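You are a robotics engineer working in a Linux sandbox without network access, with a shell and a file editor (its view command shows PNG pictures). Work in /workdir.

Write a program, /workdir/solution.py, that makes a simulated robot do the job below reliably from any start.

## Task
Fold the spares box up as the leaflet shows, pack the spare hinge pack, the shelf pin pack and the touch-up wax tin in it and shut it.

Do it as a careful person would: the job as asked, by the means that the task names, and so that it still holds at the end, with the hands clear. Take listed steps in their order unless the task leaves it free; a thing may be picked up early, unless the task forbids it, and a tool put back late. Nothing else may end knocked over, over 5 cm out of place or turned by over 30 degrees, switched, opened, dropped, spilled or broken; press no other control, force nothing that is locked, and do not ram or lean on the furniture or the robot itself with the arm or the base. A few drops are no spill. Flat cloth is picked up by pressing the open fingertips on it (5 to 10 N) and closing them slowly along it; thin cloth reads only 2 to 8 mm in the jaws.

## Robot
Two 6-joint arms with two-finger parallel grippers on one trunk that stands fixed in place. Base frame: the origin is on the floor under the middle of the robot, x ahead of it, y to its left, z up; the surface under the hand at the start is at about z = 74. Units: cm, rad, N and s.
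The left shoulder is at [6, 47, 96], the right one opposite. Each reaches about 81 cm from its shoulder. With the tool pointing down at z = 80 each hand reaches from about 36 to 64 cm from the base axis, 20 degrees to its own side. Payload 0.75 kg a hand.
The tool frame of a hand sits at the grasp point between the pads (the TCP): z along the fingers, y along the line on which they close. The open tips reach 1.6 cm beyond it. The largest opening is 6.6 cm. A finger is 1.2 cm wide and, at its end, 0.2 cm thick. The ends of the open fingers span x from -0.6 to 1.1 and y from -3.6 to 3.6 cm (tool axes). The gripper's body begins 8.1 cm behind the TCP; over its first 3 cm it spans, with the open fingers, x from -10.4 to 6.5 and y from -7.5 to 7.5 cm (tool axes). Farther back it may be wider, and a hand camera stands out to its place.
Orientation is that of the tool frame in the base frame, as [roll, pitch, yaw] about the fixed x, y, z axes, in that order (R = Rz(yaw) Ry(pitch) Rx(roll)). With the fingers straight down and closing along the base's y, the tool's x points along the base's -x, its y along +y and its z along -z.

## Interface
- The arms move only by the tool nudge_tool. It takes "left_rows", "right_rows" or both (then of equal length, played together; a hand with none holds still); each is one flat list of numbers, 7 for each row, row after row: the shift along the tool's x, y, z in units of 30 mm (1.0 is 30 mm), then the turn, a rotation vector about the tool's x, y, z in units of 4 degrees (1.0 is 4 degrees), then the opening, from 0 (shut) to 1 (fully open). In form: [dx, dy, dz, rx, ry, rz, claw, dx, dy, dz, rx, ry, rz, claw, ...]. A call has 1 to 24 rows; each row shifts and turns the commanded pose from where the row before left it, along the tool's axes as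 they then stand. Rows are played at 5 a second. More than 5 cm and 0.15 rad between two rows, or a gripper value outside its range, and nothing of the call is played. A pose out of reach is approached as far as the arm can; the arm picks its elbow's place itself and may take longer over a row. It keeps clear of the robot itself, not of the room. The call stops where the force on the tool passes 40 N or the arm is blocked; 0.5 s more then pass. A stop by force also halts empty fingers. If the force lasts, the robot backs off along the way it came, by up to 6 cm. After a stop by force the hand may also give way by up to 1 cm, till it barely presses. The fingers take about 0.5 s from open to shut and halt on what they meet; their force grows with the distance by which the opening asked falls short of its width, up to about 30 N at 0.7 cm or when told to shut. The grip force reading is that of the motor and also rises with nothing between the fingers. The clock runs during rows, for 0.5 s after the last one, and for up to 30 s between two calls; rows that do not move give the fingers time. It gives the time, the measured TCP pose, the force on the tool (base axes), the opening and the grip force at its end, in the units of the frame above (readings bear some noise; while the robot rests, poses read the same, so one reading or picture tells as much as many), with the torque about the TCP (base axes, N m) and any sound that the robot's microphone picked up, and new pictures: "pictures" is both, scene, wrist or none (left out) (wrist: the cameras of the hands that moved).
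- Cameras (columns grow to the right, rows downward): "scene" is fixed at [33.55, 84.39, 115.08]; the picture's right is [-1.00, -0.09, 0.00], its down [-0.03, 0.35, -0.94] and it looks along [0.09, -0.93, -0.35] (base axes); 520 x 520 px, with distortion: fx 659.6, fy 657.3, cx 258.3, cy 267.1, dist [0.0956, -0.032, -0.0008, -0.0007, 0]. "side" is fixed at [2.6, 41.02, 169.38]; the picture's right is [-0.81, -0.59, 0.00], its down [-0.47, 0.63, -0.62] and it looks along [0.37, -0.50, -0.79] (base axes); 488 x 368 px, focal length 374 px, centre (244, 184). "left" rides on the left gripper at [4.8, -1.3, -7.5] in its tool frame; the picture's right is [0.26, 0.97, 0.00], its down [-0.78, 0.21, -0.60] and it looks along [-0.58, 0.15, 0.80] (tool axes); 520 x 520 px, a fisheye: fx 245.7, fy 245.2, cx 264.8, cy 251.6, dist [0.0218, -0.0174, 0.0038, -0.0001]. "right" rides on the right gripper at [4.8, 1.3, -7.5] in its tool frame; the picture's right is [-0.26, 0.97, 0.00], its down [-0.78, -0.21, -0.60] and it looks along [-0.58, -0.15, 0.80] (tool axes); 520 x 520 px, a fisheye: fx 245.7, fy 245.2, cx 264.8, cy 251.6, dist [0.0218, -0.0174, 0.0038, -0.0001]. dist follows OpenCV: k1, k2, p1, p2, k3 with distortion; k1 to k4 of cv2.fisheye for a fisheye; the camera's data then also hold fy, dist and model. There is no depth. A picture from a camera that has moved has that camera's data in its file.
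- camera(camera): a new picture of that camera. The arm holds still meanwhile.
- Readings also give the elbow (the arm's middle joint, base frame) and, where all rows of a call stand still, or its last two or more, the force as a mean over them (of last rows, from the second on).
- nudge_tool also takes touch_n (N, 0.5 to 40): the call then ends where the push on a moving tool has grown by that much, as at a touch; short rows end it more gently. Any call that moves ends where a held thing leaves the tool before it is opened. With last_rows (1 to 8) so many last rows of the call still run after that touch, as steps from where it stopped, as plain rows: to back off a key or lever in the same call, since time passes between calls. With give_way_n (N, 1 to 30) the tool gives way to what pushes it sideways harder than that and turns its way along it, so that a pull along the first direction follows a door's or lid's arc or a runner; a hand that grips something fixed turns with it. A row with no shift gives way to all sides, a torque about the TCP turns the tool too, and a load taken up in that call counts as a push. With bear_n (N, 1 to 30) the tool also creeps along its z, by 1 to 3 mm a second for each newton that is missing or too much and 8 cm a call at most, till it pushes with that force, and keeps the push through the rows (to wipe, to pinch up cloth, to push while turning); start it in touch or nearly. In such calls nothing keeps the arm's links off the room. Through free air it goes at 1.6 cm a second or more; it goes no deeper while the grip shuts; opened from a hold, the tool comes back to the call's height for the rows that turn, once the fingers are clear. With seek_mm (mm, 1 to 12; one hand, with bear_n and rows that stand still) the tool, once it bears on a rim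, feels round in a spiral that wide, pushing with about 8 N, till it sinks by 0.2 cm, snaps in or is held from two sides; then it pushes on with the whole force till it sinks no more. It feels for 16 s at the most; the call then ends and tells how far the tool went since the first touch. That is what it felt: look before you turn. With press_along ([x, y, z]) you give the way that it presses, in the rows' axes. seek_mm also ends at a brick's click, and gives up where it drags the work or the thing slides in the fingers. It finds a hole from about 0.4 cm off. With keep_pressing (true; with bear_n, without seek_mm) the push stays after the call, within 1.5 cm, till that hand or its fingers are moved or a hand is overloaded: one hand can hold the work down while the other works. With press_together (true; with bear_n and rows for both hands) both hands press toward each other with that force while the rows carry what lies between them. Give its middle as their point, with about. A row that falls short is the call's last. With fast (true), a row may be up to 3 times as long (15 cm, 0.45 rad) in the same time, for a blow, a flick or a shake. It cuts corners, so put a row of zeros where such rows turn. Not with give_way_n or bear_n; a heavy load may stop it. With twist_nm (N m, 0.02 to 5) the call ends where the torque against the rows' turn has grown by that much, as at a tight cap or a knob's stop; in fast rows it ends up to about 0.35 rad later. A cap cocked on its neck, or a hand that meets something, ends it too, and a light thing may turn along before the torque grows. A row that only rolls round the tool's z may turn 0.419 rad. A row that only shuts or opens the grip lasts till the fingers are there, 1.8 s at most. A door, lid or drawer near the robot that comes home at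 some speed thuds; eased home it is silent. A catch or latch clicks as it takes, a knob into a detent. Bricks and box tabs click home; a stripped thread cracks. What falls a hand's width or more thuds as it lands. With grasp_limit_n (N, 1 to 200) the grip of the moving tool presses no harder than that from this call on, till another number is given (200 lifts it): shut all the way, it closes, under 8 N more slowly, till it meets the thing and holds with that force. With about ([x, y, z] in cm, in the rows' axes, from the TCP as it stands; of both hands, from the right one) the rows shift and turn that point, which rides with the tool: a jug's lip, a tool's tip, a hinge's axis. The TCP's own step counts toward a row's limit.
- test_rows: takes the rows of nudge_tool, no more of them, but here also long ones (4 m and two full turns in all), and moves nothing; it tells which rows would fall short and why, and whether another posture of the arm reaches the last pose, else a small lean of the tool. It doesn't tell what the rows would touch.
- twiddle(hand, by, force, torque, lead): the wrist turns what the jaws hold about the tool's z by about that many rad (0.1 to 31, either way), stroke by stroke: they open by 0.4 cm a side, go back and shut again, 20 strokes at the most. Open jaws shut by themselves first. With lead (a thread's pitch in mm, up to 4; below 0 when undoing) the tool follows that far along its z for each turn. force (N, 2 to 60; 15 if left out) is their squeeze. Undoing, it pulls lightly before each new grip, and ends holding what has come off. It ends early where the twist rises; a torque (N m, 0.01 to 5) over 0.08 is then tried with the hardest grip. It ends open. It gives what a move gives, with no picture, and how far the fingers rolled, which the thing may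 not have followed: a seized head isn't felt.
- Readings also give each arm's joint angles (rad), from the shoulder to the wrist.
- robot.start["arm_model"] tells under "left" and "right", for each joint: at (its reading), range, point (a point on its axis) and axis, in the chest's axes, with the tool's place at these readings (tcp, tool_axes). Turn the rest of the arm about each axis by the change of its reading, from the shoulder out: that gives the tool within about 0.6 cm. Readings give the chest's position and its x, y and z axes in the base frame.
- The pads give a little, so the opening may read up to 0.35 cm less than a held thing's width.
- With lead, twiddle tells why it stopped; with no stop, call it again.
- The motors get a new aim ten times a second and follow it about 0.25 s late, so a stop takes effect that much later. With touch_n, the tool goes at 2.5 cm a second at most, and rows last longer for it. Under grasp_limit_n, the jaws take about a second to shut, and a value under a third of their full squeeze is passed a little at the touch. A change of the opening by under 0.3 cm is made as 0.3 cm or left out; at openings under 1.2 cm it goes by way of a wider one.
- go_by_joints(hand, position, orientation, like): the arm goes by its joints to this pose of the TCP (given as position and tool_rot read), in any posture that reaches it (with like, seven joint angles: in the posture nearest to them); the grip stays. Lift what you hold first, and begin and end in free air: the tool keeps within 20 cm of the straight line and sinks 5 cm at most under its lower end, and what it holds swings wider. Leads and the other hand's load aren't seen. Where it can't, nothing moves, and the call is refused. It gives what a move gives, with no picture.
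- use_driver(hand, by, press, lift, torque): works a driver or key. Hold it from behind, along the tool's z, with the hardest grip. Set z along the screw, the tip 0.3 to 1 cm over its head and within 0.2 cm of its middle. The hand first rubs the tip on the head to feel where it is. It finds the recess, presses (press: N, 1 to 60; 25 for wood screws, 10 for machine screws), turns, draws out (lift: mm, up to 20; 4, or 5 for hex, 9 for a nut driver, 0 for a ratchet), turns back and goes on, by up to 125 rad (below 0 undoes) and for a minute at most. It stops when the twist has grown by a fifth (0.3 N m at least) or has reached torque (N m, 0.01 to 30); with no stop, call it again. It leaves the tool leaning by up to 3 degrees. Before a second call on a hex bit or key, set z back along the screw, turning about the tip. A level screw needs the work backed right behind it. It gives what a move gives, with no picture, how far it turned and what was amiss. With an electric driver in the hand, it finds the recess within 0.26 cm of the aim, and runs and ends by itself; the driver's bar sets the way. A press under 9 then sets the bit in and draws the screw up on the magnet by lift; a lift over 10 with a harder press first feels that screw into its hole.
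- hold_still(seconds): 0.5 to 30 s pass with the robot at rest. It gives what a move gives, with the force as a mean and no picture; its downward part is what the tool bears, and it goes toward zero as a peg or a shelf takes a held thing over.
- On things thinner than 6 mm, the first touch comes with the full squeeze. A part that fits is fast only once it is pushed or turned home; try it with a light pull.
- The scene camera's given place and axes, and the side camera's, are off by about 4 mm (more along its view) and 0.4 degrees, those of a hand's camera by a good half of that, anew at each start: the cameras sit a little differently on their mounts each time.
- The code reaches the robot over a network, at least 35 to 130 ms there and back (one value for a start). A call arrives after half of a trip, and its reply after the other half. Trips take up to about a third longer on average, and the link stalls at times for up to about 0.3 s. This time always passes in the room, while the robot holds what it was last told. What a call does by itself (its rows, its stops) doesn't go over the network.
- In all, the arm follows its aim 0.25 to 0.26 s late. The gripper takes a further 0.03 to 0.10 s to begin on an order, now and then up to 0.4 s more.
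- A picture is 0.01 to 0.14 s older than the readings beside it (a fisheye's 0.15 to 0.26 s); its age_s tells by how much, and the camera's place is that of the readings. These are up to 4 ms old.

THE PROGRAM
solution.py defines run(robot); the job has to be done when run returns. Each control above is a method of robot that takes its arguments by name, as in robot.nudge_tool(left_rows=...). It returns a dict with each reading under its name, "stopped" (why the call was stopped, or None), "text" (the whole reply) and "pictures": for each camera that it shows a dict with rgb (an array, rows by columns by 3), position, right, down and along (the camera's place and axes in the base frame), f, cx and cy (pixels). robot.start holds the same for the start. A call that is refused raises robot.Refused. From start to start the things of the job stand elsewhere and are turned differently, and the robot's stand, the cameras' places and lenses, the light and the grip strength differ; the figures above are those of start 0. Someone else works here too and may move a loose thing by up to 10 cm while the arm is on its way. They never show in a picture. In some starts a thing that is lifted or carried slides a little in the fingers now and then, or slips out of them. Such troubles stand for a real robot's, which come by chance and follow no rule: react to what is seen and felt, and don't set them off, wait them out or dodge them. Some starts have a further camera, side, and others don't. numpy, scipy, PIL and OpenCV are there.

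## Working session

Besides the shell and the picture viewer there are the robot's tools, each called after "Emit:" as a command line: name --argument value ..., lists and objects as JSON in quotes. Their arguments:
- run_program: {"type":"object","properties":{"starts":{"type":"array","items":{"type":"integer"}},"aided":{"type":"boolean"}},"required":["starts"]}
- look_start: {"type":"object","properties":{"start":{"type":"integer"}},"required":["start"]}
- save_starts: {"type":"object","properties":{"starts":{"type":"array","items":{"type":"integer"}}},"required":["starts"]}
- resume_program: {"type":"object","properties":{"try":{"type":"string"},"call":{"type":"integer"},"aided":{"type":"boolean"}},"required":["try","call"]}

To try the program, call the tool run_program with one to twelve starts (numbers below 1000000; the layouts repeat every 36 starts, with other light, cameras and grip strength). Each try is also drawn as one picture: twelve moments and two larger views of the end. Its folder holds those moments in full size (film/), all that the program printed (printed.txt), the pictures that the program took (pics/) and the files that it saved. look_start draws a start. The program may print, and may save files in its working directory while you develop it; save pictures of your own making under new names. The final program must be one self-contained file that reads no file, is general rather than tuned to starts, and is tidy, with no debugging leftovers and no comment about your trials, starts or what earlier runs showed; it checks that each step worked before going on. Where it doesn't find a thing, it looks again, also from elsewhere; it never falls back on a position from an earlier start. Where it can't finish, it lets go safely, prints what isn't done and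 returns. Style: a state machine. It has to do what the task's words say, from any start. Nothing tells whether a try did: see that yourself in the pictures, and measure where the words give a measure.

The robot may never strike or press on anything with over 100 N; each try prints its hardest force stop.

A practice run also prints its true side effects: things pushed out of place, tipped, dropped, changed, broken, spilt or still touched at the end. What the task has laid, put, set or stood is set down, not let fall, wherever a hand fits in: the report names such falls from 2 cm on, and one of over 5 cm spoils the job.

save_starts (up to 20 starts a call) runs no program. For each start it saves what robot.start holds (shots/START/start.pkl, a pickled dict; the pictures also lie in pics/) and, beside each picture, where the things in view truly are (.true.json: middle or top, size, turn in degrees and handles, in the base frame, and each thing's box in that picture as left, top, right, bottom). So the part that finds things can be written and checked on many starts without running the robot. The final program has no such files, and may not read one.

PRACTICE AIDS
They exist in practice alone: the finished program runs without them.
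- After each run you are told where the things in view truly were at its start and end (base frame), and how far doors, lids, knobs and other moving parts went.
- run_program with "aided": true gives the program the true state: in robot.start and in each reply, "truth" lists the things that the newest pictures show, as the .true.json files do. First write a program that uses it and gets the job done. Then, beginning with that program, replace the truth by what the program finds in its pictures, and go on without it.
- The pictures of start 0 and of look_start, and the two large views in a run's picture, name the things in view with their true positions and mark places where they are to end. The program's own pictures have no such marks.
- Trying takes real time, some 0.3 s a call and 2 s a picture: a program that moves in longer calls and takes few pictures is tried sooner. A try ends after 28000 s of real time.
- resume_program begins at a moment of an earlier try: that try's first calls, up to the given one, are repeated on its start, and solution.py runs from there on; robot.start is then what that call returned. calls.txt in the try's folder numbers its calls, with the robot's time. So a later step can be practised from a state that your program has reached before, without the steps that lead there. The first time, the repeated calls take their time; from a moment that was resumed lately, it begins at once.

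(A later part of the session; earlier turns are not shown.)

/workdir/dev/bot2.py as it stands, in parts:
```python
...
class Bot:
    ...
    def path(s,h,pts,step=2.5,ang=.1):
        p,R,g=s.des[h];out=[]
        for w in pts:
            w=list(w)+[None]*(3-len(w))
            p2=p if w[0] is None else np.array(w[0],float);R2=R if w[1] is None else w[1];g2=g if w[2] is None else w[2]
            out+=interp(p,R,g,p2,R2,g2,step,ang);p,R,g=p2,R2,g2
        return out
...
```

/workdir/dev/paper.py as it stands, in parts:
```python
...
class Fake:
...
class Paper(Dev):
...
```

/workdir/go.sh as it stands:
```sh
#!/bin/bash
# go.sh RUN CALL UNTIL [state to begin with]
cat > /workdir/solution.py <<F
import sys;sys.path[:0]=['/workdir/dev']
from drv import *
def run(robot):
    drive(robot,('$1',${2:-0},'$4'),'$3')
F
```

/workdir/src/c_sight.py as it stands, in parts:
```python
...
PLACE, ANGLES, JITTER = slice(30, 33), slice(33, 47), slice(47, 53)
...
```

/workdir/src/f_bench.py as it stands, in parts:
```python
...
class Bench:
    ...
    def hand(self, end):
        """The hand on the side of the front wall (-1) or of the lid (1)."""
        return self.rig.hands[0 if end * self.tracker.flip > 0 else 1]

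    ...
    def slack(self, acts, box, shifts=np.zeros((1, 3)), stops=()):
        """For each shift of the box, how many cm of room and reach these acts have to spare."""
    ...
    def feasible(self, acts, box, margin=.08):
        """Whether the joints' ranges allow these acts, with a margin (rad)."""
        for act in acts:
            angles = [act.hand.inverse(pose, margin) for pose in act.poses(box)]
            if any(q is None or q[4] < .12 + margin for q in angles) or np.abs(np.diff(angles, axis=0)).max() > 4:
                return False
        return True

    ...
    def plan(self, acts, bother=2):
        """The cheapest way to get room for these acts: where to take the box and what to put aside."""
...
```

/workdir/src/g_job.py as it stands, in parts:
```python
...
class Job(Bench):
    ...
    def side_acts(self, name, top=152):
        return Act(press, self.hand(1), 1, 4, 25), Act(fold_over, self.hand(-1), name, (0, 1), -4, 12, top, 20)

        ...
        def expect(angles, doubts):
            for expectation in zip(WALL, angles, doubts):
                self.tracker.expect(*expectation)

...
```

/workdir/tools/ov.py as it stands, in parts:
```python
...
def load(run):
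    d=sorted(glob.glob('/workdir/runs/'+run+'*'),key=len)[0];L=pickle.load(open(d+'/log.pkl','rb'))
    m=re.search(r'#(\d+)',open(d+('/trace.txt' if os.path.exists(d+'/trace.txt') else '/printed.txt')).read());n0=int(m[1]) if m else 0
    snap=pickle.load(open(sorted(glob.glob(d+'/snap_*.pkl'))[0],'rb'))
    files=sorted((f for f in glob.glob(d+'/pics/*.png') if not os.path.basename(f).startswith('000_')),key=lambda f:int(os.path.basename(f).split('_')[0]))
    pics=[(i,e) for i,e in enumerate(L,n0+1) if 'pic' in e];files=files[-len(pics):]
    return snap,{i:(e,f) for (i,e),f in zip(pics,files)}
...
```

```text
truly, at the end (base frame, cm): spares box middle [38.4, -4.0, 74.1], turned 0.0 degrees; spare hinge pack middle [41.8, -4.1, 75.5], turned 91.0 degrees; spares box inside top [38.4, -3.8, 74.3], turned 0.0 degrees; shelf pin pack middle [34.4, -7.6, 75.4], turned 90.0 degrees; touch-up wax tin middle [34.7, -0.2, 75.5], turned 166.0 degrees; spares box wall top middle [38.4, -12.4, 79.5], turned to 84.6 degrees (shut 90.0, open 0.0); spares box left front ear middle [31.7, -12.3, 76.8], turned to 89.6 degrees (shut 90.0, open 0.0); spares box front wall middle [38.4, -12.7, 76.8], turned to 89.5 degrees (shut 90.0, open 0.0); spares box inner wall middle [38.4, -12.0, 76.9], turned to 94.6 degrees (shut 90.0, open 0.0); spares box lid flap middle [38.4, -11.5, 76.7], turned to 85.6 degrees (shut 90.0, open 0.0); spares box left side middle [28.8, -4.0, 76.8], turned to 89.6 degrees (shut 90.0, open 0.0); spares box left back ear middle [31.8, 4.4, 76.8], turned to 89.5 degrees (shut 90.0, open 0.0); spares box left lid wing middle [29.3, -3.5, 77.1], turned to 91.8 degrees (shut 90.0, open 0.0); spares box lid middle [38.4, -3.3, 79.2], turned to 94.2 degrees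 (shut 90.0, open 0.0); spares box back wall middle [38.5, 4.8, 76.8], turned to 87.7 degrees (shut 90.0, open 0.0); spares box right back ear middle [45.2, 4.3, 76.8], turned to 89.5 degrees (shut 90.0, open 0.0)
truly, parts that move: spares box inner wall turns from 90 (shut) to 0 (open) degrees: -0 at the start, -0 to 109.5 on the way, 94.6 at the end; spares box wall top turns from 90 (shut) to 0 (open) degrees: -0 at the start, -0 to 107.9 on the way, 84.6 at the end; spares box front wall turns from 90 (shut) to 0 (open) degrees: -0 at the start, -0.3 to 90.5 on the way, 89.5 at the end; spares box left front ear turns from 90 (shut) to 0 (open) degrees: -0 at the start, -68.1 to 143.3 on the way, 89.6 at the end; spares box left back ear turns from 90 (shut) to 0 (open) degrees: 0 at the start, -68 to 143.4 on the way, 89.5 at the end; spares box left side turns from 90 (shut) to 0 (open) degrees: 0 at the start, 0 to 157.7 on the way, 89.6 at the end; spares box right front ear turns from 90 (shut) to 0 (open) degrees: -0 at the start, -31 to 146.2 on the way, 89.6 at the end; spares box back wall turns from 90 (shut) to 0 (open) degrees: -0 at the start, -0.8 to 90.5 on the way, 87.7 at the end
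crease_inner_wall: stopped in row 12 (right hand): the force on the tool passed its limit at 40 N (the readings are from after the stop); the commanded pose is now the measured one

start 90: the program ran to its end; ended at 1760 s after 812 calls; force stops 0; side effects: none; picture: runs/095_start90/film.png
truly, at the start (base frame, cm): spares box middle [36.7, -9.2, 74.1], turned 9.0 degrees; spare hinge pack middle [49.9, -36.2, 75.2], turned -118.0 degrees; spares box inside top [36.6, -9.0, 74.3], turned 9.0 degrees; shelf pin pack middle [30.2, -35.1, 75.1], turned 154.0 degrees; touch-up wax tin middle [39.2, 42.9, 75.2], turned -127.0 degrees; spares box back wall middle [35.0, 2.0, 74.1], turned to -0.0 degrees (shut 90.0, open 0.0); spares box lid middle [33.4, 12.7, 74.1], turned to 0.0 degrees (shut 90.0, open 0.0); spares box inner wall middle [39.3, -26.2, 74.1], turned to -0.0 degrees (shut 90.0, open 0.0); spares box right lid wing middle [44.4, 14.7, 74.1], turned to 0.0 degrees (shut 90.0, open 0.0); spares box left lid wing middle [22.2, 11.4, 74.1], turned to 0.0 degrees (shut 90.0, open 0.0); spares box right back ear middle [47.1, 3.8, 74.1], turned to 0.0 degrees (shut 90.0, open 0.0); spares box left back ear middle [22.8, 0.1, 74.1], turned to 0.0 degrees (shut 90.0, open 0.0); spares box wall top middle [38.8, -23.3, 74.1], turned to -0.0 degrees (shut 90.0, open 0.0); spares box front wall middle [38.4, -20.4, 74.1], turned to -0.0 degrees (shut 90.0, open 0.0); spares box lid flap middle [31.8, 22.9, 74.1], turned to 0.0 degrees (shut 90.0, open 0.0); spares box left front ear middle [26.2, -22.1, 74.1], turned to -0.0 degrees (shut 90.0, open 0.0)
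truly, at the end (base frame, cm): spares box middle [39.6, -7.0, 74.1], turned 0.0 degrees; spare hinge pack middle [43.1, -6.9, 75.5], turned -90.0 degrees; spares box inside top [39.6, -6.8, 74.3], turned 0.0 degrees; shelf pin pack middle [35.6, -10.3, 75.4], turned -90.0 degrees; touch-up wax tin middle [35.9, -3.2, 75.5], turned 158.0 degrees; spares box wall top middle [39.6, -15.3, 79.5], turned to 82.2 degrees (shut 90.0, open 0.0); spares box left front ear middle [32.8, -15.3, 76.8], turned to 89.6 degrees (shut 90.0, open 0.0); spares box front wall middle [39.6, -15.7, 76.8], turned to 89.5 degrees (shut 90.0, open 0.0); spares box inner wall middle [39.6, -15.0, 76.9], turned to 96.9 degrees (shut 90.0, open 0.0); spares box lid flap middle [39.6, -14.5, 76.9], turned to 86.3 degrees (shut 90.0, open 0.0); spares box right front ear middle [46.3, -15.4, 76.8], turned to 89.6 degrees (shut 90.0, open 0.0); spares box left side middle [29.9, -6.9, 76.8], turned to 89.5 degrees (shut 90.0, open 0.0); spares box left lid wing middle [30.6, -6.5, 77.2], turned to 94.2 degrees (shut 90.0, open 0.0); spares box lid middle [39.6, -6.3, 79.3], turned to 93.6 degrees (shut 90.0, open 0.0); spares box right lid wing middle [48.6, -6.6, 77.2], turned to 96.7 degrees (shut 90.0, open 0.0); spares box right side middle [49.3, -7.1, 76.8], turned to 89.5 degrees (shut 90.0, open 0.0)
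truly, parts that move: spares box back wall turns from 90 (shut) to 0 (open) degrees: -0 at the start, -0.1 to 90.5 on the way, 87.7 at the end; spares box lid turns from 90 (shut) to 0 (open) degrees: 0 at the start, -1.6 to 93.6 on the way, 93.6 at the end; spares box inner wall turns from 90 (shut) to 0 (open) degrees: -0 at the start, -0 to 109 on the way, 96.9 at the end; spares box right lid wing turns from 90 (shut) to 0 (open) degrees: 0 at the start, 0 to 162.9 on the way, 96.7 at the end; spares box left lid wing turns from 90 (shut) to 0 (open) degrees: 0 at the start, 0 to 158.1 on the way, 94.2 at the end; spares box right back ear turns from 90 (shut) to 0 (open) degrees: 0 at the start, -27.9 to 147.3 on the way, 89.5 at the end; spares box left back ear turns from 90 (shut) to 0 (open) degrees: 0 at the start, -48.5 to 141.6 on the way, 89.5 at the end; spares box wall top turns from 90 (shut) to 0 (open) degrees: -0 at the start, -0 to 105.8 on the way, 82.2 at the end

start 91: the program ran to its end; ended at 1788 s after 834 calls; force stops 0; side effects: none; picture: runs/095_start91/film.png
truly, at the start (base frame, cm): spares box middle [40.7, -16.9, 74.1], turned -8.0 degrees; spare hinge pack middle [59.2, -48.0, 75.2], turned -142.0 degrees; spares box inside top [40.8, -16.8, 74.3], turned -8.0 degrees; shelf pin pack middle [63.5, -34.4, 75.1], turned -111.0 degrees; touch-up wax tin middle [38.8, 38.4, 75.2], turned -74.0 degrees; spares box left lid wing middle [32.7, 6.9, 74.1], turned to 0.0 degrees (shut 90.0, open 0.0); spares box lid middle [43.8, 5.0, 74.1], turned to 0.0 degrees (shut 90.0, open 0.0); spares box left back ear middle [30.1, -4.1, 74.1], turned to 0.0 degrees (shut 90.0, open 0.0); spares box lid flap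 middle [45.3, 15.2, 74.1], turned to 0.0 degrees (shut 90.0, open 0.0); spares box back wall middle [42.3, -5.7, 74.1], turned to -0.0 degrees (shut 90.0, open 0.0); spares box inner wall middle [38.3, -34.0, 74.1], turned to -0.0 degrees (shut 90.0, open 0.0); spares box wall top middle [38.7, -31.1, 74.1], turned to -0.0 degrees (shut 90.0, open 0.0); spares box right front ear middle [51.4, -29.8, 74.1], turned to -0.0 degrees (shut 90.0, open 0.0); spares box front wall middle [39.2, -28.1, 74.1], turned to -0.0 degrees (shut 90.0, open 0.0); spares box right lid wing middle [55.0, 3.7, 74.1], turned to 0.0 degrees (shut 90.0, open 0.0); spares box left side middle [28.5, -15.2, 74.1], turned to 0.0 degrees (shut 90.0, open 0.0)
truly, at the end (base frame, cm): spares box middle [38.4, -4.7, 74.1], turned 1.0 degrees; spare hinge pack middle [42.0, -4.5, 75.5], turned -89.0 degrees; spares box inside top [38.4, -4.5, 74.3], turned 1.0 degrees; shelf pin pack middle [34.7, -8.4, 75.4], turned -89.0 degrees; touch-up wax tin middle [34.3, -1.3, 75.5], turned -154.0 degrees; spares box wall top middle [38.5, -13.1, 79.5], turned to 82.8 degrees (shut 90.0, open 0.0); spares box left front ear middle [31.8, -13.1, 76.8], turned to 89.6 degrees (shut 90.0, open 0.0); spares box front wall middle [38.5, -13.4, 76.8], turned to 89.5 degrees (shut 90.0, open 0.0); spares box inner wall middle [38.5, -12.7, 76.9], turned to 96.3 degrees (shut 90.0, open 0.0); spares box lid flap middle [38.5, -12.2, 76.7], turned to 85.7 degrees (shut 90.0, open 0.0); spares box right front ear middle [45.2, -13.0, 76.8], turned to 89.6 degrees (shut 90.0, open 0.0); spares box left side middle [28.8, -4.8, 76.8], turned to 89.7 degrees (shut 90.0, open 0.0); spares box left lid wing middle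 [29.2, -4.4, 77.1], turned to 90.5 degrees (shut 90.0, open 0.0); spares box lid middle [38.4, -4.0, 79.2], turned to 94.1 degrees (shut 90.0, open 0.0); spares box left back ear middle [31.6, 3.6, 76.8], turned to 89.5 degrees (shut 90.0, open 0.0); spares box back wall middle [38.4, 4.1, 76.8], turned to 87.7 degrees (shut 90.0, open 0.0)
truly, parts that move: spares box left lid wing turns from 90 (shut) to 0 (open) degrees: 0 at the start, 0 to 152.1 on the way, 90.5 at the end; spares box lid turns from 90 (shut) to 0 (open) degrees: 0 at the start, -1.8 to 94.1 on the way, 94.1 at the end; spares box left back ear turns from 90 (shut) to 0 (open) degrees: 0 at the start, -55.2 to 146.6 on the way, 89.5 at the end; spares box lid flap turns from 90 (shut) to 0 (open) degrees: 0 at the start, -12.3 to 125.9 on the way, 85.7 at the end; spares box back wall turns from 90 (shut) to 0 (open) degrees: -0 at the start, -0 to 90.5 on the way, 87.7 at the end; spares box inner wall turns from 90 (shut) to 0 (open) degrees: -0 at the start, -0 to 107.3 on the way, 96.3 at the end; spares box wall top turns from 90 (shut) to 0 (open) degrees: -0 at the start, -0 to 107.7 on the way, 82.8 at the end; spares box right front ear turns from 90 (shut) to 0 (open) degrees: -0 at the start, -25.4 to 147.5 on the way, 89.6 at the end

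start 92: the program ran to its end; ended at 2100 s after 999 calls; force stops 1, the hardest at 41 N; side effects: none; picture: runs/095_start92/film.png
truly, at the start (base frame, cm): spares box middle [45.5, -1.0, 74.1], turned -179.0 degrees; spare hinge pack middle [74.0, -42.7, 75.2], turned 28.0 degrees; spares box inside top [45.5, -1.1, 74.3], turned -179.0 degrees; shelf pin pack middle [33.3, -40.6, 75.1], turned 68.0 degrees; touch-up wax tin middle [40.3, 36.6, 75.2], turned -94.0 degrees; spares box lid middle [46.1, -23.1, 74.1], turned to 0.0 degrees (shut 90.0, open 0.0); spares box lid flap middle [46.4, -33.4, 74.1], turned to 0.0 degrees (shut 90.0, open 0.0); spares box right lid wing middle [34.8, -23.7, 74.1], turned to 0.0 degrees (shut 90.0, open 0.0); spares box left lid wing middle [57.4, -23.1, 74.1], turned to 0.0 degrees (shut 90.0, open 0.0); spares box back wall middle [45.8, -12.3, 74.1], turned to -0.0 degrees (shut 90.0, open 0.0); spares box right front ear middle [32.9, 10.0, 74.1], turned to -0.0 degrees (shut 90.0, open 0.0); spares box right side middle [33.2, -1.3, 74.1], turned to 0.0 degrees (shut 90.0, open 0.0); spares box right back ear middle [33.5, -12.5, 74.1], turned to 0.0 degrees (shut 90.0, open 0.0); spares box left back ear middle [58.1, -11.9, 74.1], turned to 0.0 degrees (shut 90.0, open 0.0); spares box front wall middle [45.2, 10.4, 74.1], turned to -0.0 degrees (shut 90.0, open 0.0); spares box wall top middle [45.2, 13.4, 74.1], turned to -0.0 degrees (shut 90.0, open 0.0)
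truly, at the end (base frame, cm): spares box middle [34.6, -0.1, 74.1], turned 176.0 degrees; spare hinge pack middle [38.1, -0.3, 75.5], turned 87.0 degrees; spares box inside top [34.6, -0.2, 74.3], turned 176.0 degrees; shelf pin pack middle [31.0, 3.6, 75.4], turned 86.0 degrees; touch-up wax tin middle [30.4, -3.6, 75.5], turned -161.0 degrees; spares box wall top middle [35.1, 8.3, 79.5], turned to 83.8 degrees (shut 90.0, open 0.0); spares box right front ear middle [28.4, 8.7, 76.8], turned to 89.6 degrees (shut 90.0, open 0.0); spares box front wall middle [35.2, 8.6, 76.8], turned to 89.5 degrees (shut 90.0, open 0.0); spares box back wall middle [34.0, -8.8, 76.8], turned to 87.7 degrees (shut 90.0, open 0.0); spares box inner wall middle [35.1, 7.9, 76.9], turned to 95.3 degrees (shut 90.0, open 0.0); spares box right back ear middle [27.3, -7.9, 76.8], turned to 89.5 degrees (shut 90.0, open 0.0); spares box lid flap middle [35.1, 7.4, 76.8], turned to 86.0 degrees (shut 90.0, open 0.0); spares box left back ear middle [40.7, -8.9, 76.8], turned to 89.5 degrees (shut 90.0, open 0.0); spares box left front ear middle [41.9, 7.8, 76.8], turned to 89.6 degrees (shut 90.0, open 0.0); spares box lid middle [34.5, -0.8, 79.2], turned to 93.8 degrees (shut 90.0, open 0.0); spares box right side middle [24.9, 0.6, 76.8], turned to 89.7 degrees (shut 90.0, open 0.0)
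truly, parts that move: spares box lid turns from 90 (shut) to 0 (open) degrees: 0 at the start, -1.6 to 93.8 on the way, 93.8 at the end; spares box lid flap turns from 90 (shut) to 0 (open) degrees: 0 at the start, -12.4 to 127.4 on the way, 86 at the end; spares box right lid wing turns from 90 (shut) to 0 (open) degrees: 0 at the start, 0 to 154.3 on the way, 91.7 at the end; spares box left lid wing turns from 90 (shut) to 0 (open) degrees: 0 at the start, 0 to 160.5 on the way, 95 at the end; spares box back wall turns from 90 (shut) to 0 (open) degrees: -0 at the start, -0.5 to 90.5 on the way, 87.7 at the end; spares box right front ear turns from 90 (shut) to 0 (open) degrees: -0 at the start, -51 to 140.2 on the way, 89.6 at the end; spares box right side turns from 90 (shut) to 0 (open) degrees: 0 at the start, 0 to 152.5 on the way, 89.7 at the end; spares box right back ear turns from 90 (shut) to 0 (open) degrees: 0 at the start, -50.9 to 145.6 on the way, 89.5 at the end
front_wall: stopped in row 3 (left hand): the force on the tool passed its limit at 41 N (the readings are from after the stop); the commanded pose is now the measured one

start 93: the program ran to its end; ended at 2086 s after 958 calls; force stops 0; side effects: none; picture: runs/095_start93/film.png
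truly, at the start (base frame, cm): spares box middle [43.3, -15.3, 74.1], turned 0.0 degrees; spare hinge pack middle [41.5, -50.3, 75.2], turned -21.0 degrees; spares box inside top [43.3, -15.1, 74.3], turned 0.0 degrees; shelf pin pack middle [64.9, -24.6, 75.1], turned -37.0 degrees; touch-up wax tin middle [32.6, 30.1, 75.2], turned -53.0 degrees; spares box left lid wing middle [32.1, 7.2, 74.1], turned to 0.0 degrees (shut 90.0, open 0.0); spares box left back ear middle [31.0, -4.0, 74.1], turned to 0.0 degrees (shut 90.0, open 0.0); spares box back wall middle [43.3, -4.0, 74.1], turned to -0.0 degrees (shut 90.0, open 0.0); spares box lid middle [43.3, 6.8, 74.1], turned to 0.0 degrees (shut 90.0, open 0.0); spares box inner wall middle [43.3, -32.6, 74.1], turned to -0.0 degrees (shut 90.0, open 0.0); spares box left front ear middle [31.0, -26.5, 74.1], turned to -0.0 degrees (shut 90.0, open 0.0); spares box wall top middle [43.3, -29.6, 74.1], turned to -0.0 degrees (shut 90.0, open 0.0); spares box front wall middle [43.3, -26.6, 74.1], turned to -0.0 degrees (shut 90.0, open 0.0); spares box left side middle [31.0, -15.3, 74.1], turned to 0.0 degrees (shut 90.0, open 0.0); spares box lid flap middle [43.3, 17.2, 74.1], turned to 0.0 degrees (shut 90.0, open 0.0); spares box right lid wing middle [54.6, 7.1, 74.1], turned to 0.0 degrees (shut 90.0, open 0.0)
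truly, at the end (base frame, cm): spares box middle [37.7, -8.1, 74.1], turned -5.0 degrees; spare hinge pack middle [41.0, -8.5, 75.5], turned 84.0 degrees; spares box inside top [37.7, -7.9, 74.3], turned -5.0 degrees; shelf pin pack middle [33.4, -11.3, 75.4], turned 86.0 degrees; touch-up wax tin middle [34.4, -3.8, 75.5], turned -167.0 degrees; spares box wall top middle [36.9, -16.4, 79.5], turned to 81.2 degrees (shut 90.0, open 0.0); spares box left front ear middle [30.2, -15.8, 76.8], turned to 89.6 degrees (shut 90.0, open 0.0); spares box front wall middle [36.9, -16.7, 76.8], turned to 89.5 degrees (shut 90.0, open 0.0); spares box inner wall middle [37.0, -16.0, 76.9], turned to 97.9 degrees (shut 90.0, open 0.0); spares box lid flap middle [37.0, -15.6, 76.6], turned to 86.1 degrees (shut 90.0, open 0.0); spares box right front ear middle [43.6, -17.0, 76.8], turned to 89.6 degrees (shut 90.0, open 0.0); spares box lid middle [37.8, -7.4, 79.1], turned to 93.9 degrees (shut 90.0, open 0.0); spares box left side middle [28.1, -7.2, 76.8], turned to 89.6 degrees (shut 90.0, open 0.0); spares box left lid wing middle [28.6, -6.8, 77.1], turned to 91.0 degrees (shut 90.0, open 0.0); spares box right side middle [47.3, -9.0, 76.8], turned to 89.6 degrees (shut 90.0, open 0.0); spares box right lid wing middle [46.9, -8.6, 77.1], turned to 91.0 degrees (shut 90.0, open 0.0)
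truly, parts that move: spares box left lid wing turns from 90 (shut) to 0 (open) degrees: 0 at the start, 0 to 153.8 on the way, 91 at the end; spares box left back ear turns from 90 (shut) to 0 (open) degrees: 0 at the start, -58.3 to 141 on the way, 90.2 at the end; spares box back wall turns from 90 (shut) to 0 (open) degrees: -0 at the start, -0.6 to 90.5 on the way, 88.4 at the end; spares box lid turns from 90 (shut) to 0 (open) degrees: 0 at the start, -1.5 to 93.9 on the way, 93.9 at the end; spares box inner wall turns from 90 (shut) to 0 (open) degrees: -0 at the start, -0 to 109.6 on the way, 97.9 at the end; spares box left front ear turns from 90 (shut) to 0 (open) degrees: -0 at the start, -58.3 to 142.9 on the way, 89.6 at the end; spares box wall top turns from 90 (shut) to 0 (open) degrees: -0 at the start, -0 to 96.8 on the way, 81.2 at the end; spares box front wall turns from 90 (shut) to 0 (open) degrees: -0 at the start, -1 to 90.5 on the way, 89.5 at the end

start 94: the program ran to its end; ended at 1997 s after 905 calls; force stops 1, the hardest at 40 N; side effects: none; picture: runs/095_start94/film.png
truly, at the start (base frame, cm): spares box middle [32.3, 0.8, 74.1], turned 7.0 degrees; spare hinge pack middle [55.3, -32.1, 75.2], turned 63.0 degrees; spares box inside top [32.3, 0.9, 74.3], turned 7.0 degrees; shelf pin pack middle [36.8, -28.2, 75.1], turned 85.0 degrees; touch-up wax tin middle [47.7, 35.8, 75.2], turned 12.0 degrees; spares box inner wall middle [34.5, -16.3, 74.1], turned to -0.0 degrees (shut 90.0, open 0.0); spares box wall top middle [34.1, -13.4, 74.1], turned to -0.0 degrees (shut 90.0, open 0.0); spares box front wall middle [33.7, -10.5, 74.1], turned to -0.0 degrees (shut 90.0, open 0.0); spares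 box back wall middle [30.8, 12.0, 74.1], turned to -0.0 degrees (shut 90.0, open 0.0); spares box right front ear middle [45.9, -8.8, 74.1], turned to -0.0 degrees (shut 90.0, open 0.0); spares box lid middle [29.5, 22.7, 74.1], turned to 0.0 degrees (shut 90.0, open 0.0); spares box right back ear middle [43.1, 13.5, 74.1], turned to 0.0 degrees (shut 90.0, open 0.0); spares box left front ear middle [21.5, -11.9, 74.1], turned to -0.0 degrees (shut 90.0, open 0.0); spares box right lid wing middle [40.6, 24.5, 74.1], turned to 0.0 degrees (shut 90.0, open 0.0); spares box left back ear middle [18.7, 10.4, 74.1], turned to 0.0 degrees (shut 90.0, open 0.0); spares box left lid wing middle [18.3, 21.6, 74.1], turned to 0.0 degrees (shut 90.0, open 0.0)
truly, at the end (base frame, cm): spares box middle [39.0, -7.6, 74.1], turned -5.0 degrees; spare hinge pack middle [42.5, -8.0, 75.5], turned 85.0 degrees; spares box inside top [39.0, -7.4, 74.3], turned -5.0 degrees; shelf pin pack middle [34.7, -10.8, 75.4], turned -94.0 degrees; touch-up wax tin middle [35.5, -3.5, 75.5], turned -78.0 degrees; spares box wall top middle [38.3, -15.9, 79.5], turned to 81.7 degrees (shut 90.0, open 0.0); spares box left front ear middle [31.6, -15.3, 76.8], turned to 89.6 degrees (shut 90.0, open 0.0); spares box front wall middle [38.2, -16.3, 76.8], turned to 89.5 degrees (shut 90.0, open 0.0); spares box inner wall middle [38.3, -15.6, 76.9], turned to 97.5 degrees (shut 90.0, open 0.0); spares box lid flap middle [38.3, -15.1, 76.7], turned to 85.7 degrees (shut 90.0, open 0.0); spares box right front ear middle [45.0, -16.5, 76.8], turned to 89.6 degrees (shut 90.0, open 0.0); spares box lid middle [39.0, -6.9, 79.2], turned to 94.1 degrees (shut 90.0, open 0.0); spares box left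 side middle [29.4, -6.8, 76.8], turned to 89.6 degrees (shut 90.0, open 0.0); spares box left lid wing middle [29.9, -6.4, 77.1], turned to 90.6 degrees (shut 90.0, open 0.0); spares box right lid wing middle [48.1, -8.0, 77.1], turned to 91.7 degrees (shut 90.0, open 0.0); spares box right side middle [48.6, -8.4, 76.8], turned to 89.6 degrees (shut 90.0, open 0.0)
truly, parts that move: spares box inner wall turns from 90 (shut) to 0 (open) degrees: -0 at the start, -0 to 109.7 on the way, 97.5 at the end; spares box wall top turns from 90 (shut) to 0 (open) degrees: -0 at the start, -0 to 106.9 on the way, 81.7 at the end; spares box front wall turns from 90 (shut) to 0 (open) degrees: -0 at the start, -0.4 to 90.5 on the way, 89.5 at the end; spares box back wall turns from 90 (shut) to 0 (open) degrees: -0 at the start, -1 to 90.5 on the way, 87.7 at the end; spares box right front ear turns from 90 (shut) to 0 (open) degrees: -0 at the start, -27.9 to 146.8 on the way, 89.6 at the end; spares box lid turns from 90 (shut) to 0 (open) degrees: 0 at the start, -1.4 to 94.1 on the way, 94.1 at the end; spares box right back ear turns from 90 (shut) to 0 (open) degrees: 0 at the start, -27.9 to 146.2 on the way, 89.6 at the end; spares box left front ear turns from 90 (shut) to 0 (open) degrees: -0 at the start, -53.5 to 145.8 on the way, 89.6 at the end
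back_wall: stopped in row 1 (right hand): the force on the tool passed its limit at 40 N (the readings are from after the stop); the commanded pose is now the measured one

start 95: the program ran to its end; ended at 1835 s after 858 calls; force stops 0; side effects: none; picture: runs/095_start95/film.png
truly, at the start (base frame, cm): spares box middle [34.3, -10.2, 74.1], turned -25.0 degrees; spare hinge pack middle [51.5, -36.9, 75.2], turned -121.0 degrees; spares box inside top [34.3, -10.0, 74.3], turned -25.0 degrees; shelf pin pack middle [36.0, -37.3, 75.1], turned 76.0 degrees; touch-up wax tin middle [37.8, 32.5, 75.2], turned 141.0 degrees; spares box back wall middle [39.0, 0.1, 74.1], turned to -0.0 degrees (shut 90.0, open 0.0); spares box left back ear middle [27.8, 5.2, 74.1], turned to 0.0 degrees (shut 90.0, open 0.0); spares box right front ear middle [40.7, -25.6, 74.1], turned to -0.0 degrees (shut 90.0, open 0.0); spares box inner wall middle [27.0, -25.8, 74.1], turned to -0.0 degrees (shut 90.0, open 0.0); spares box lid middle [43.6, 9.9, 74.1], turned to 0.0 degrees (shut 90.0, open 0.0); spares box wall top middle [28.2, -23.2, 74.1], turned to -0.0 degrees (shut 90.0, open 0.0); spares box left side middle [23.1, -5.0, 74.1], turned to 0.0 degrees (shut 90.0, open 0.0); spares box front wall middle [29.5, -20.4, 74.1], turned to -0.0 degrees (shut 90.0, open 0.0); spares box left lid wing middle [33.5, 14.9, 74.1], turned to 0.0 degrees (shut 90.0, open 0.0); spares box right back ear middle [50.2, -5.2, 74.1], turned to 0.0 degrees (shut 90.0, open 0.0); spares box right side middle [45.4, -15.4, 74.1], turned to 0.0 degrees (shut 90.0, open 0.0)
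truly, at the end (base frame, cm): spares box middle [38.8, -4.3, 74.1], turned 0.0 degrees; spare hinge pack middle [42.2, -3.8, 75.5], turned -91.0 degrees; spares box inside top [38.8, -4.2, 74.3], turned 0.0 degrees; shelf pin pack middle [35.0, -7.5, 75.4], turned 90.0 degrees; touch-up wax tin middle [35.2, -0.6, 75.5], turned 134.0 degrees; spares box wall top middle [38.9, -12.7, 79.5], turned to 83.6 degrees (shut 90.0, open 0.0); spares box left front ear middle [32.1, -12.7, 76.8], turned to 89.6 degrees (shut 90.0, open 0.0); spares box front wall middle [38.9, -13.0, 76.8], turned to 89.5 degrees (shut 90.0, open 0.0); spares box inner wall middle [38.8, -12.3, 76.9], turned to 95.6 degrees (shut 90.0, open 0.0); spares box lid flap middle [38.8, -11.9, 76.7], turned to 85.8 degrees (shut 90.0, open 0.0); spares box right front ear middle [45.6, -12.7, 76.8], turned to 89.6 degrees (shut 90.0, open 0.0); spares box left side middle [29.2, -4.4, 76.8], turned to 89.6 degrees (shut 90.0, open 0.0); spares box left lid wing middle [29.7, -4.0, 77.1], turned to 91.2 degrees (shut 90.0, open 0.0); spares box lid middle [38.8, -3.6, 79.2], turned to 94.0 degrees (shut 90.0, open 0.0); spares box left back ear middle [32.1, 4.0, 76.8], turned to 89.5 degrees (shut 90.0, open 0.0); spares box back wall middle [38.8, 4.4, 76.8], turned to 87.7 degrees (shut 90.0, open 0.0)
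truly, parts that move: spares box back wall turns from 90 (shut) to 0 (open) degrees: -0 at the start, -0.1 to 90.5 on the way, 87.7 at the end; spares box left back ear turns from 90 (shut) to 0 (open) degrees: 0 at the start, -45 to 144.3 on the way, 89.5 at the end; spares box right front ear turns from 90 (shut) to 0 (open) degrees: -0 at the start, -65.4 to 143.8 on the way, 89.6 at the end; spares box inner wall turns from 90 (shut) to 0 (open) degrees: -0 at the start, -0 to 108.1 on the way, 95.6 at the end; spares box lid turns from 90 (shut) to 0 (open) degrees: 0 at the start, -1.6 to 94 on the way, 94 at the end; spares box wall top turns from 90 (shut) to 0 (open) degrees: -0 at the start, -0 to 106.5 on the way, 83.6 at the end; spares box left side turns from 90 (shut) to 0 (open) degrees: 0 at the start, 0 to 150.9 on the way, 89.6 at the end; spares box front wall turns from 90 (shut) to 0 (open) degrees: -0 at the start, -1.1 to 90.4 on the way, 89.5 at the end
```

View /workdir/runs/095_start86/film.png

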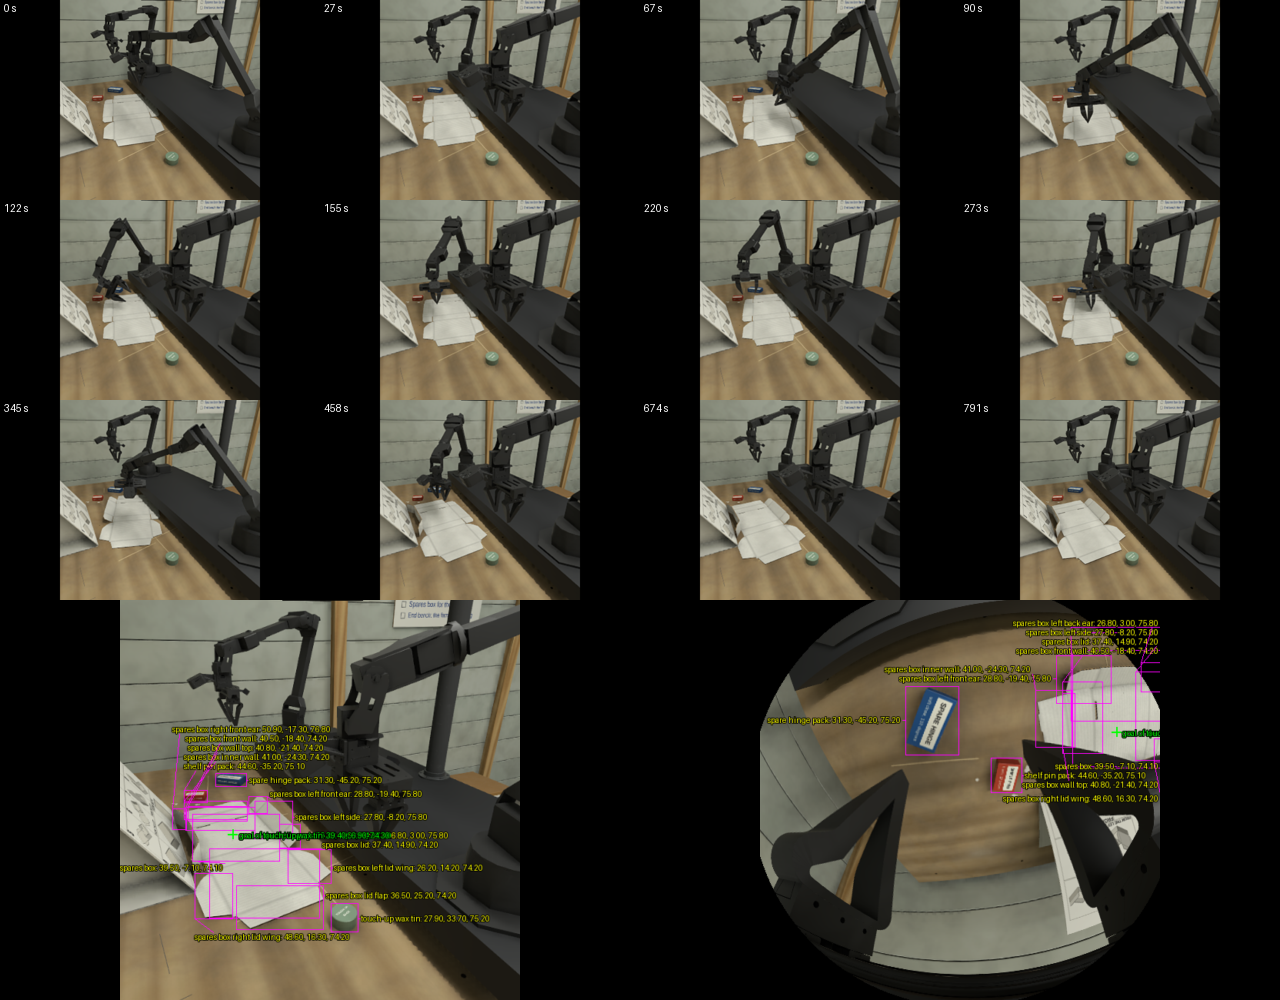

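```bash
cd /workdir; ls runs/095_start86; ls runs/095_start86/pics | grep png | tail -32 | tr '\n' ' '; ls tools
```

```text
calls.txt
film
film.png
pics
printed.txt
solution.py
133_right.png 145_right.png 147_right.png 158_right.png 161_right.png 173_right.png 177_right.png 187_right.png 192_right.png 203_right.png 206_right.png 219_right.png 225_left.png 233_right.png 249_right.png 260_right.png 268_right.png 273_right.png 287_right.png 290_right.png 303_right.png 311_left.png 316_left.png 322_right.png 329_left.png 335_right.png 342_left.png 348_right.png 355_left.png 361_right.png 368_left.png 374_right.png __pycache__
cam.py
ed.py
edges.json
edges.py
flapin.py
forces.py
ident.py
items_eval.py
iv.py
lay.py
lg.py
lg2.py
mont.py
moved.py
ov.py
prises.py
reg.py
room.py
seq.py
t1.py
t2.py
t3.py
t4.py
t5.py
tints.py
truth.py
tucks.py
walls.py
```

```bash
cd /workdir && ls -d runs/*_start14 runs/*_start50 2>/dev/null; cat > /tmp/t86.py <<'E'
import sys;sys.path[:0]=['/workdir/dev']
from paper import *
import paper as P
f=sorted(glob.glob('/workdir/runs/073_start14/snap_*.pkl'))[0]
j=P.JOB=Paper.__new__(Paper);j.__dict__.update(pickle.load(open(f,'rb')));j.rig.robot=Fake();j.doing=''
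for dx in (0,.2,.4,.6):
  j.tracker.mean[PLACE]=39.5+dx,-7.1,5
  for n,a in (('far side',90),('near side',39),('far front ear',-16),('far back ear',-29)): j.tracker.expect(n,a,1)
  acts=j.side_acts('near side');box=j.box
  pl=j.plan(acts);c=pl.carrier
  print(dx,'here',j.slack([],box),j.slack(acts,box),pl.cost,c and (c.move.__name__,c.hand.name,c.details,j.slack([c],box),j.feasible([c],box,.02)))
E
python3 /tmp/t86.py
```

```text
runs/072_start14
runs/073_start14
0 here [0.5] [0.5] 0 None
0.2 here [0.38] [0.38] 0 None
0.4 here [0.19] [0.19] 0 None
0.6 here [0.] [0.] 0 None
```

```bash
cd /workdir && ./go.sh 0 0 crease_inner_wall; sed -n '288,331p' runs/095_start86/calls.txt | awk '{printf "%s:%s:%s ",$1,$2,substr($4,1,3)}'; python3 - <<'E'
import json
for n in ('273_right','287_right','290_right','303_right','311_left','316_left','322_right','329_left','335_right'):
    d=json.load(open(f'/workdir/runs/095_start86/pics/{n}.json'));print(n,d['position'],d['along'])
E
```

```text
288:630.5:nud 289:631.7:nud 290:631.7:cam 291:632.6:go_ 292:633.5:go_ 293:638.9:nud 294:640.1:nud 295:644.8:nud 296:646.0:nud 297:646.1:cam 298:673.9:nud 299:679.3:nud 300:680.5:nud 301:681.7:nud 302:681.8:cam 303:682.8:go_ 304:683.5:go_ 305:689.0:nud 306:690.2:nud 307:694.9:nud 308:696.1:nud 309:696.2:cam 310:722.2:nud 311:727.6:nud 312:728.9:nud 313:730.0:nud 314:730.1:cam 315:731.0:go_ 316:731.9:go_ 317:737.3:nud 318:738.5:nud 319:743.2:nud 320:744.4:nud 321:744.5:cam 322:773.4:nud 323:778.8:nud 324:780.0:nud 325:781.2:nud 326:781.2:cam 327:782.2:go_ 328:783.0:go_ 329:784.2:nud 330:789.6:nud 331:790.8:nud 273_right [26.9, -17.65, 90.92] [0.0695, 0.593, -0.8023]
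287_right [27.0, -17.94, 90.92] [0.0759, 0.592, -0.8024]
290_right [27.53, -17.63, 90.79] [0.0711, 0.5884, -0.8053]
303_right [27.44, -17.77, 90.94] [0.0785, 0.5929, -0.8014]
311_left [50.5, -2.51, 92.89] [-0.2125, 0.2704, -0.9391]
316_left [32.95, -4.93, 98.11] [0.7646, 0.1521, -0.6263]
322_right [50.18, -1.93, 92.25] [-0.1319, -0.5664, -0.8135]
329_left [32.8, -4.86, 98.56] [0.7685, 0.1434, -0.6235]
335_right [50.46, -2.17, 92.29] [-0.1312, -0.5667, -0.8134]
```

Emit:
run_program --starts '[86]' --aided true

```text
start 86: the program ran to its end; ended at 632 s after 318 calls; force stops 0; side effects: none; picture: runs/096_start86/film.png
truly, at the start (base frame, cm): spares box middle [29.4, -15.1, 74.1], turned -12.0 degrees; spare hinge pack middle [31.3, -45.2, 75.2], turned -39.0 degrees; spares box inside top [29.4, -14.9, 74.3], turned -12.0 degrees; shelf pin pack middle [44.6, -35.2, 75.1], turned -19.0 degrees; touch-up wax tin middle [27.9, 33.7, 75.2], turned -158.0 degrees; spares box back wall middle [31.7, -4.0, 74.1], turned to -0.0 degrees (shut 90.0, open 0.0); spares box left back ear middle [19.6, -1.6, 74.1], turned to 0.0 degrees (shut 90.0, open 0.0); spares box lid middle [33.9, 6.6, 74.1], turned to 0.0 degrees (shut 90.0, open 0.0); spares box left lid wing middle [22.9, 9.2, 74.1], turned to 0.0 degrees (shut 90.0, open 0.0); spares box left side middle [17.3, -12.6, 74.1], turned to 0.0 degrees (shut 90.0, open 0.0); spares box right back ear middle [43.7, -6.5, 74.1], turned to 0.0 degrees (shut 90.0, open 0.0); spares box right lid wing middle [45.0, 4.6, 74.1], turned to 0.0 degrees (shut 90.0, open 0.0); spares box inner wall middle [25.9, -32.0, 74.1], turned to -0.0 degrees (shut 90.0, open 0.0); spares box lid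 flap middle [36.0, 16.7, 74.1], turned to 0.0 degrees (shut 90.0, open 0.0); spares box wall top middle [26.5, -29.1, 74.1], turned to -0.0 degrees (shut 90.0, open 0.0); spares box right side middle [41.5, -17.6, 74.1], turned to 0.0 degrees (shut 90.0, open 0.0)
truly, at the end (base frame, cm): spares box middle [37.5, -8.1, 74.1], turned 8.0 degrees; spare hinge pack middle [31.3, -45.2, 75.2], turned -39.0 degrees; spares box inside top [37.5, -8.0, 74.3], turned 8.0 degrees; shelf pin pack middle [44.6, -35.2, 75.1], turned -19.0 degrees; touch-up wax tin middle [27.9, 33.7, 75.2], turned -158.0 degrees; spares box back wall middle [35.8, 3.1, 74.2], turned to 0.0 degrees (shut 90.0, open 0.0); spares box left side middle [28.1, -9.5, 76.8], turned to 93.7 degrees (shut 90.0, open 0.0); spares box right side middle [47.0, -6.7, 76.8], turned to 90.2 degrees (shut 90.0, open 0.0); spares box left back ear middle [24.8, 0.8, 76.9], turned to -36.5 degrees (shut 90.0, open 0.0); spares box right back ear middle [46.8, 4.3, 76.8], turned to -27.2 degrees (shut 90.0, open 0.0); spares box front wall middle [39.1, -19.3, 74.2], turned to 0.0 degrees (shut 90.0, open 0.0); spares box lid middle [34.3, 13.8, 74.2], turned to -0.0 degrees (shut 90.0, open 0.0); spares box left front ear middle [27.9, -20.3, 76.9], turned to -36.5 degrees (shut 90.0, open 0.0); spares box right front ear middle [49.7, -17.5, 76.8], turned to -21.1 degrees (shut 90.0, open 0.0); spares box wall top middle [39.6, -22.3, 74.2], turned to -0.0 degrees (shut 90.0, open 0.0); spares box left lid wing middle [23.1, 12.5, 74.2], turned to 0.1 degrees (shut 90.0, open 0.0)
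truly, parts that move: spares box back wall turns from 90 (shut) to 0 (open) degrees: -0 at the start, -0.3 to 0.1 on the way, 0 at the end; spares box left back ear turns from 90 (shut) to 0 (open) degrees: 0 at the start, -65.7 to 0.2 on the way, -36.5 at the end; spares box lid turns from 90 (shut) to 0 (open) degrees: 0 at the start, -0.1 to 0.2 on the way, -0 at the end; spares box left lid wing turns from 90 (shut) to 0 (open) degrees: 0 at the start, 0 to 0.2 on the way, 0.1 at the end; spares box left side turns from 90 (shut) to 0 (open) degrees: 0 at the start, 0 to 157 on the way, 93.7 at the end; spares box right back ear turns from 90 (shut) to 0 (open) degrees: 0 at the start, -56.4 to 0.1 on the way, -27.2 at the end; spares box right lid wing turns from 90 (shut) to 0 (open) degrees: 0 at the start, 0 to 0.1 on the way, 0.1 at the end; spares box inner wall turns from 90 (shut) to 0 (open) degrees: -0 at the start, -0 to -0 on the way, -0 at the end
END 318 51 gap 180
```

```bash
cd /workdir && cut -c1-110 runs/096_start86/trace.txt | grep -v "sight\|look" | head -30; sed -i 's#073_start14/snap_\*#096_start86/snap_*#' /tmp/t86.py; python3 /tmp/t86.py
```

```text
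== survey #0 t=0 
== sides #79 t=159  @29.9,-15.4,-12 e0.4,-0.3,-0
#79 prise r far side
#92 prise r far side
#104 prise r far side
#117 prise r far side
#130 prise r far side
#144 prise r far side
#158 drag r [ 30.8  -4.  -18.7]
#171 prise r far side
#185 prise r far side
#201 press l
#209 fold_over r
#231 slide r [ 39. -10.   8.]
#244 prise r near side
#259 prise r near side
#275 slide r [37.5 -8.   8. ]
#287 press l
#297 fold_over r
END ns=94/94 nfe=-37/-36 nbe=-35/-36 fs=90/90 ffe=-27/-21 fbe=-27/-27 @38.0,-8.3,8 e0.5,-0.2,0 318 51
0 here [0.3] [0.3] 0 None
0.2 here [0.11] [0.11] 0 None
0.4 here [-0.07] [-0.07] 2.9942476749420166 None
0.6 here [-0.26] [-0.26] 10.551773309707642 None
```

```bash
cd /workdir && sed -i 's/(0,.2,.4,.6)/(.8,1,1.3,1.6,2)/' /tmp/t86.py; time python3 /tmp/t86.py; python3 tools/mont.py 2>&1 | head -5; head -20 tools/mont.py
```

```text
0.8 here [-0.45] [-0.45] 18.109222650527954 None
1 here [-0.64] [-0.64] 25.666747093200684 None
1.3 here [-0.93] [-0.93] inf None
1.6 here [-1.21] [-1.21] inf None
2 here [-1.59] [-1.59] inf None
Traceback (most recent call last):
  File "/workdir/tools/mont.py", line 16, in <module>
    mont(sys.argv[4:],sys.argv[1],int(sys.argv[2]),int(sys.argv[3]) or None)
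                      ~~~~~~~~^^^
IndexError: list index out of range
import sys
from PIL import Image, ImageDraw
def mont(files,out,cols=3,size=None,labels=None):
    ims=[Image.open(f).convert('RGB') if isinstance(f,str) else f for f in files]
    if size: ims=[i.resize((size,int(size*i.height/i.width)),Image.LANCZOS) for i in ims]
    w=max(i.width for i in ims);h=max(i.height for i in ims)
    rows=(len(ims)+cols-1)//cols
    M=Image.new('RGB',(w*cols,h*rows))
    for k,i in enumerate(ims):
        i=i.copy()
        l=labels[k] if labels else (files[k] if isinstance(files[k],str) else '')
        ImageDraw.Draw(i).text((2,2),l[-45:],fill=(255,255,0))
        M.paste(i,((k%cols)*w,(k//cols)*h))
    M.save(out)
if __name__=='__main__':
    mont(sys.argv[4:],sys.argv[1],int(sys.argv[2]),int(sys.argv[3]) or None)
real	1m1.888s
user	0m59.975s
sys	0m2.091s
```

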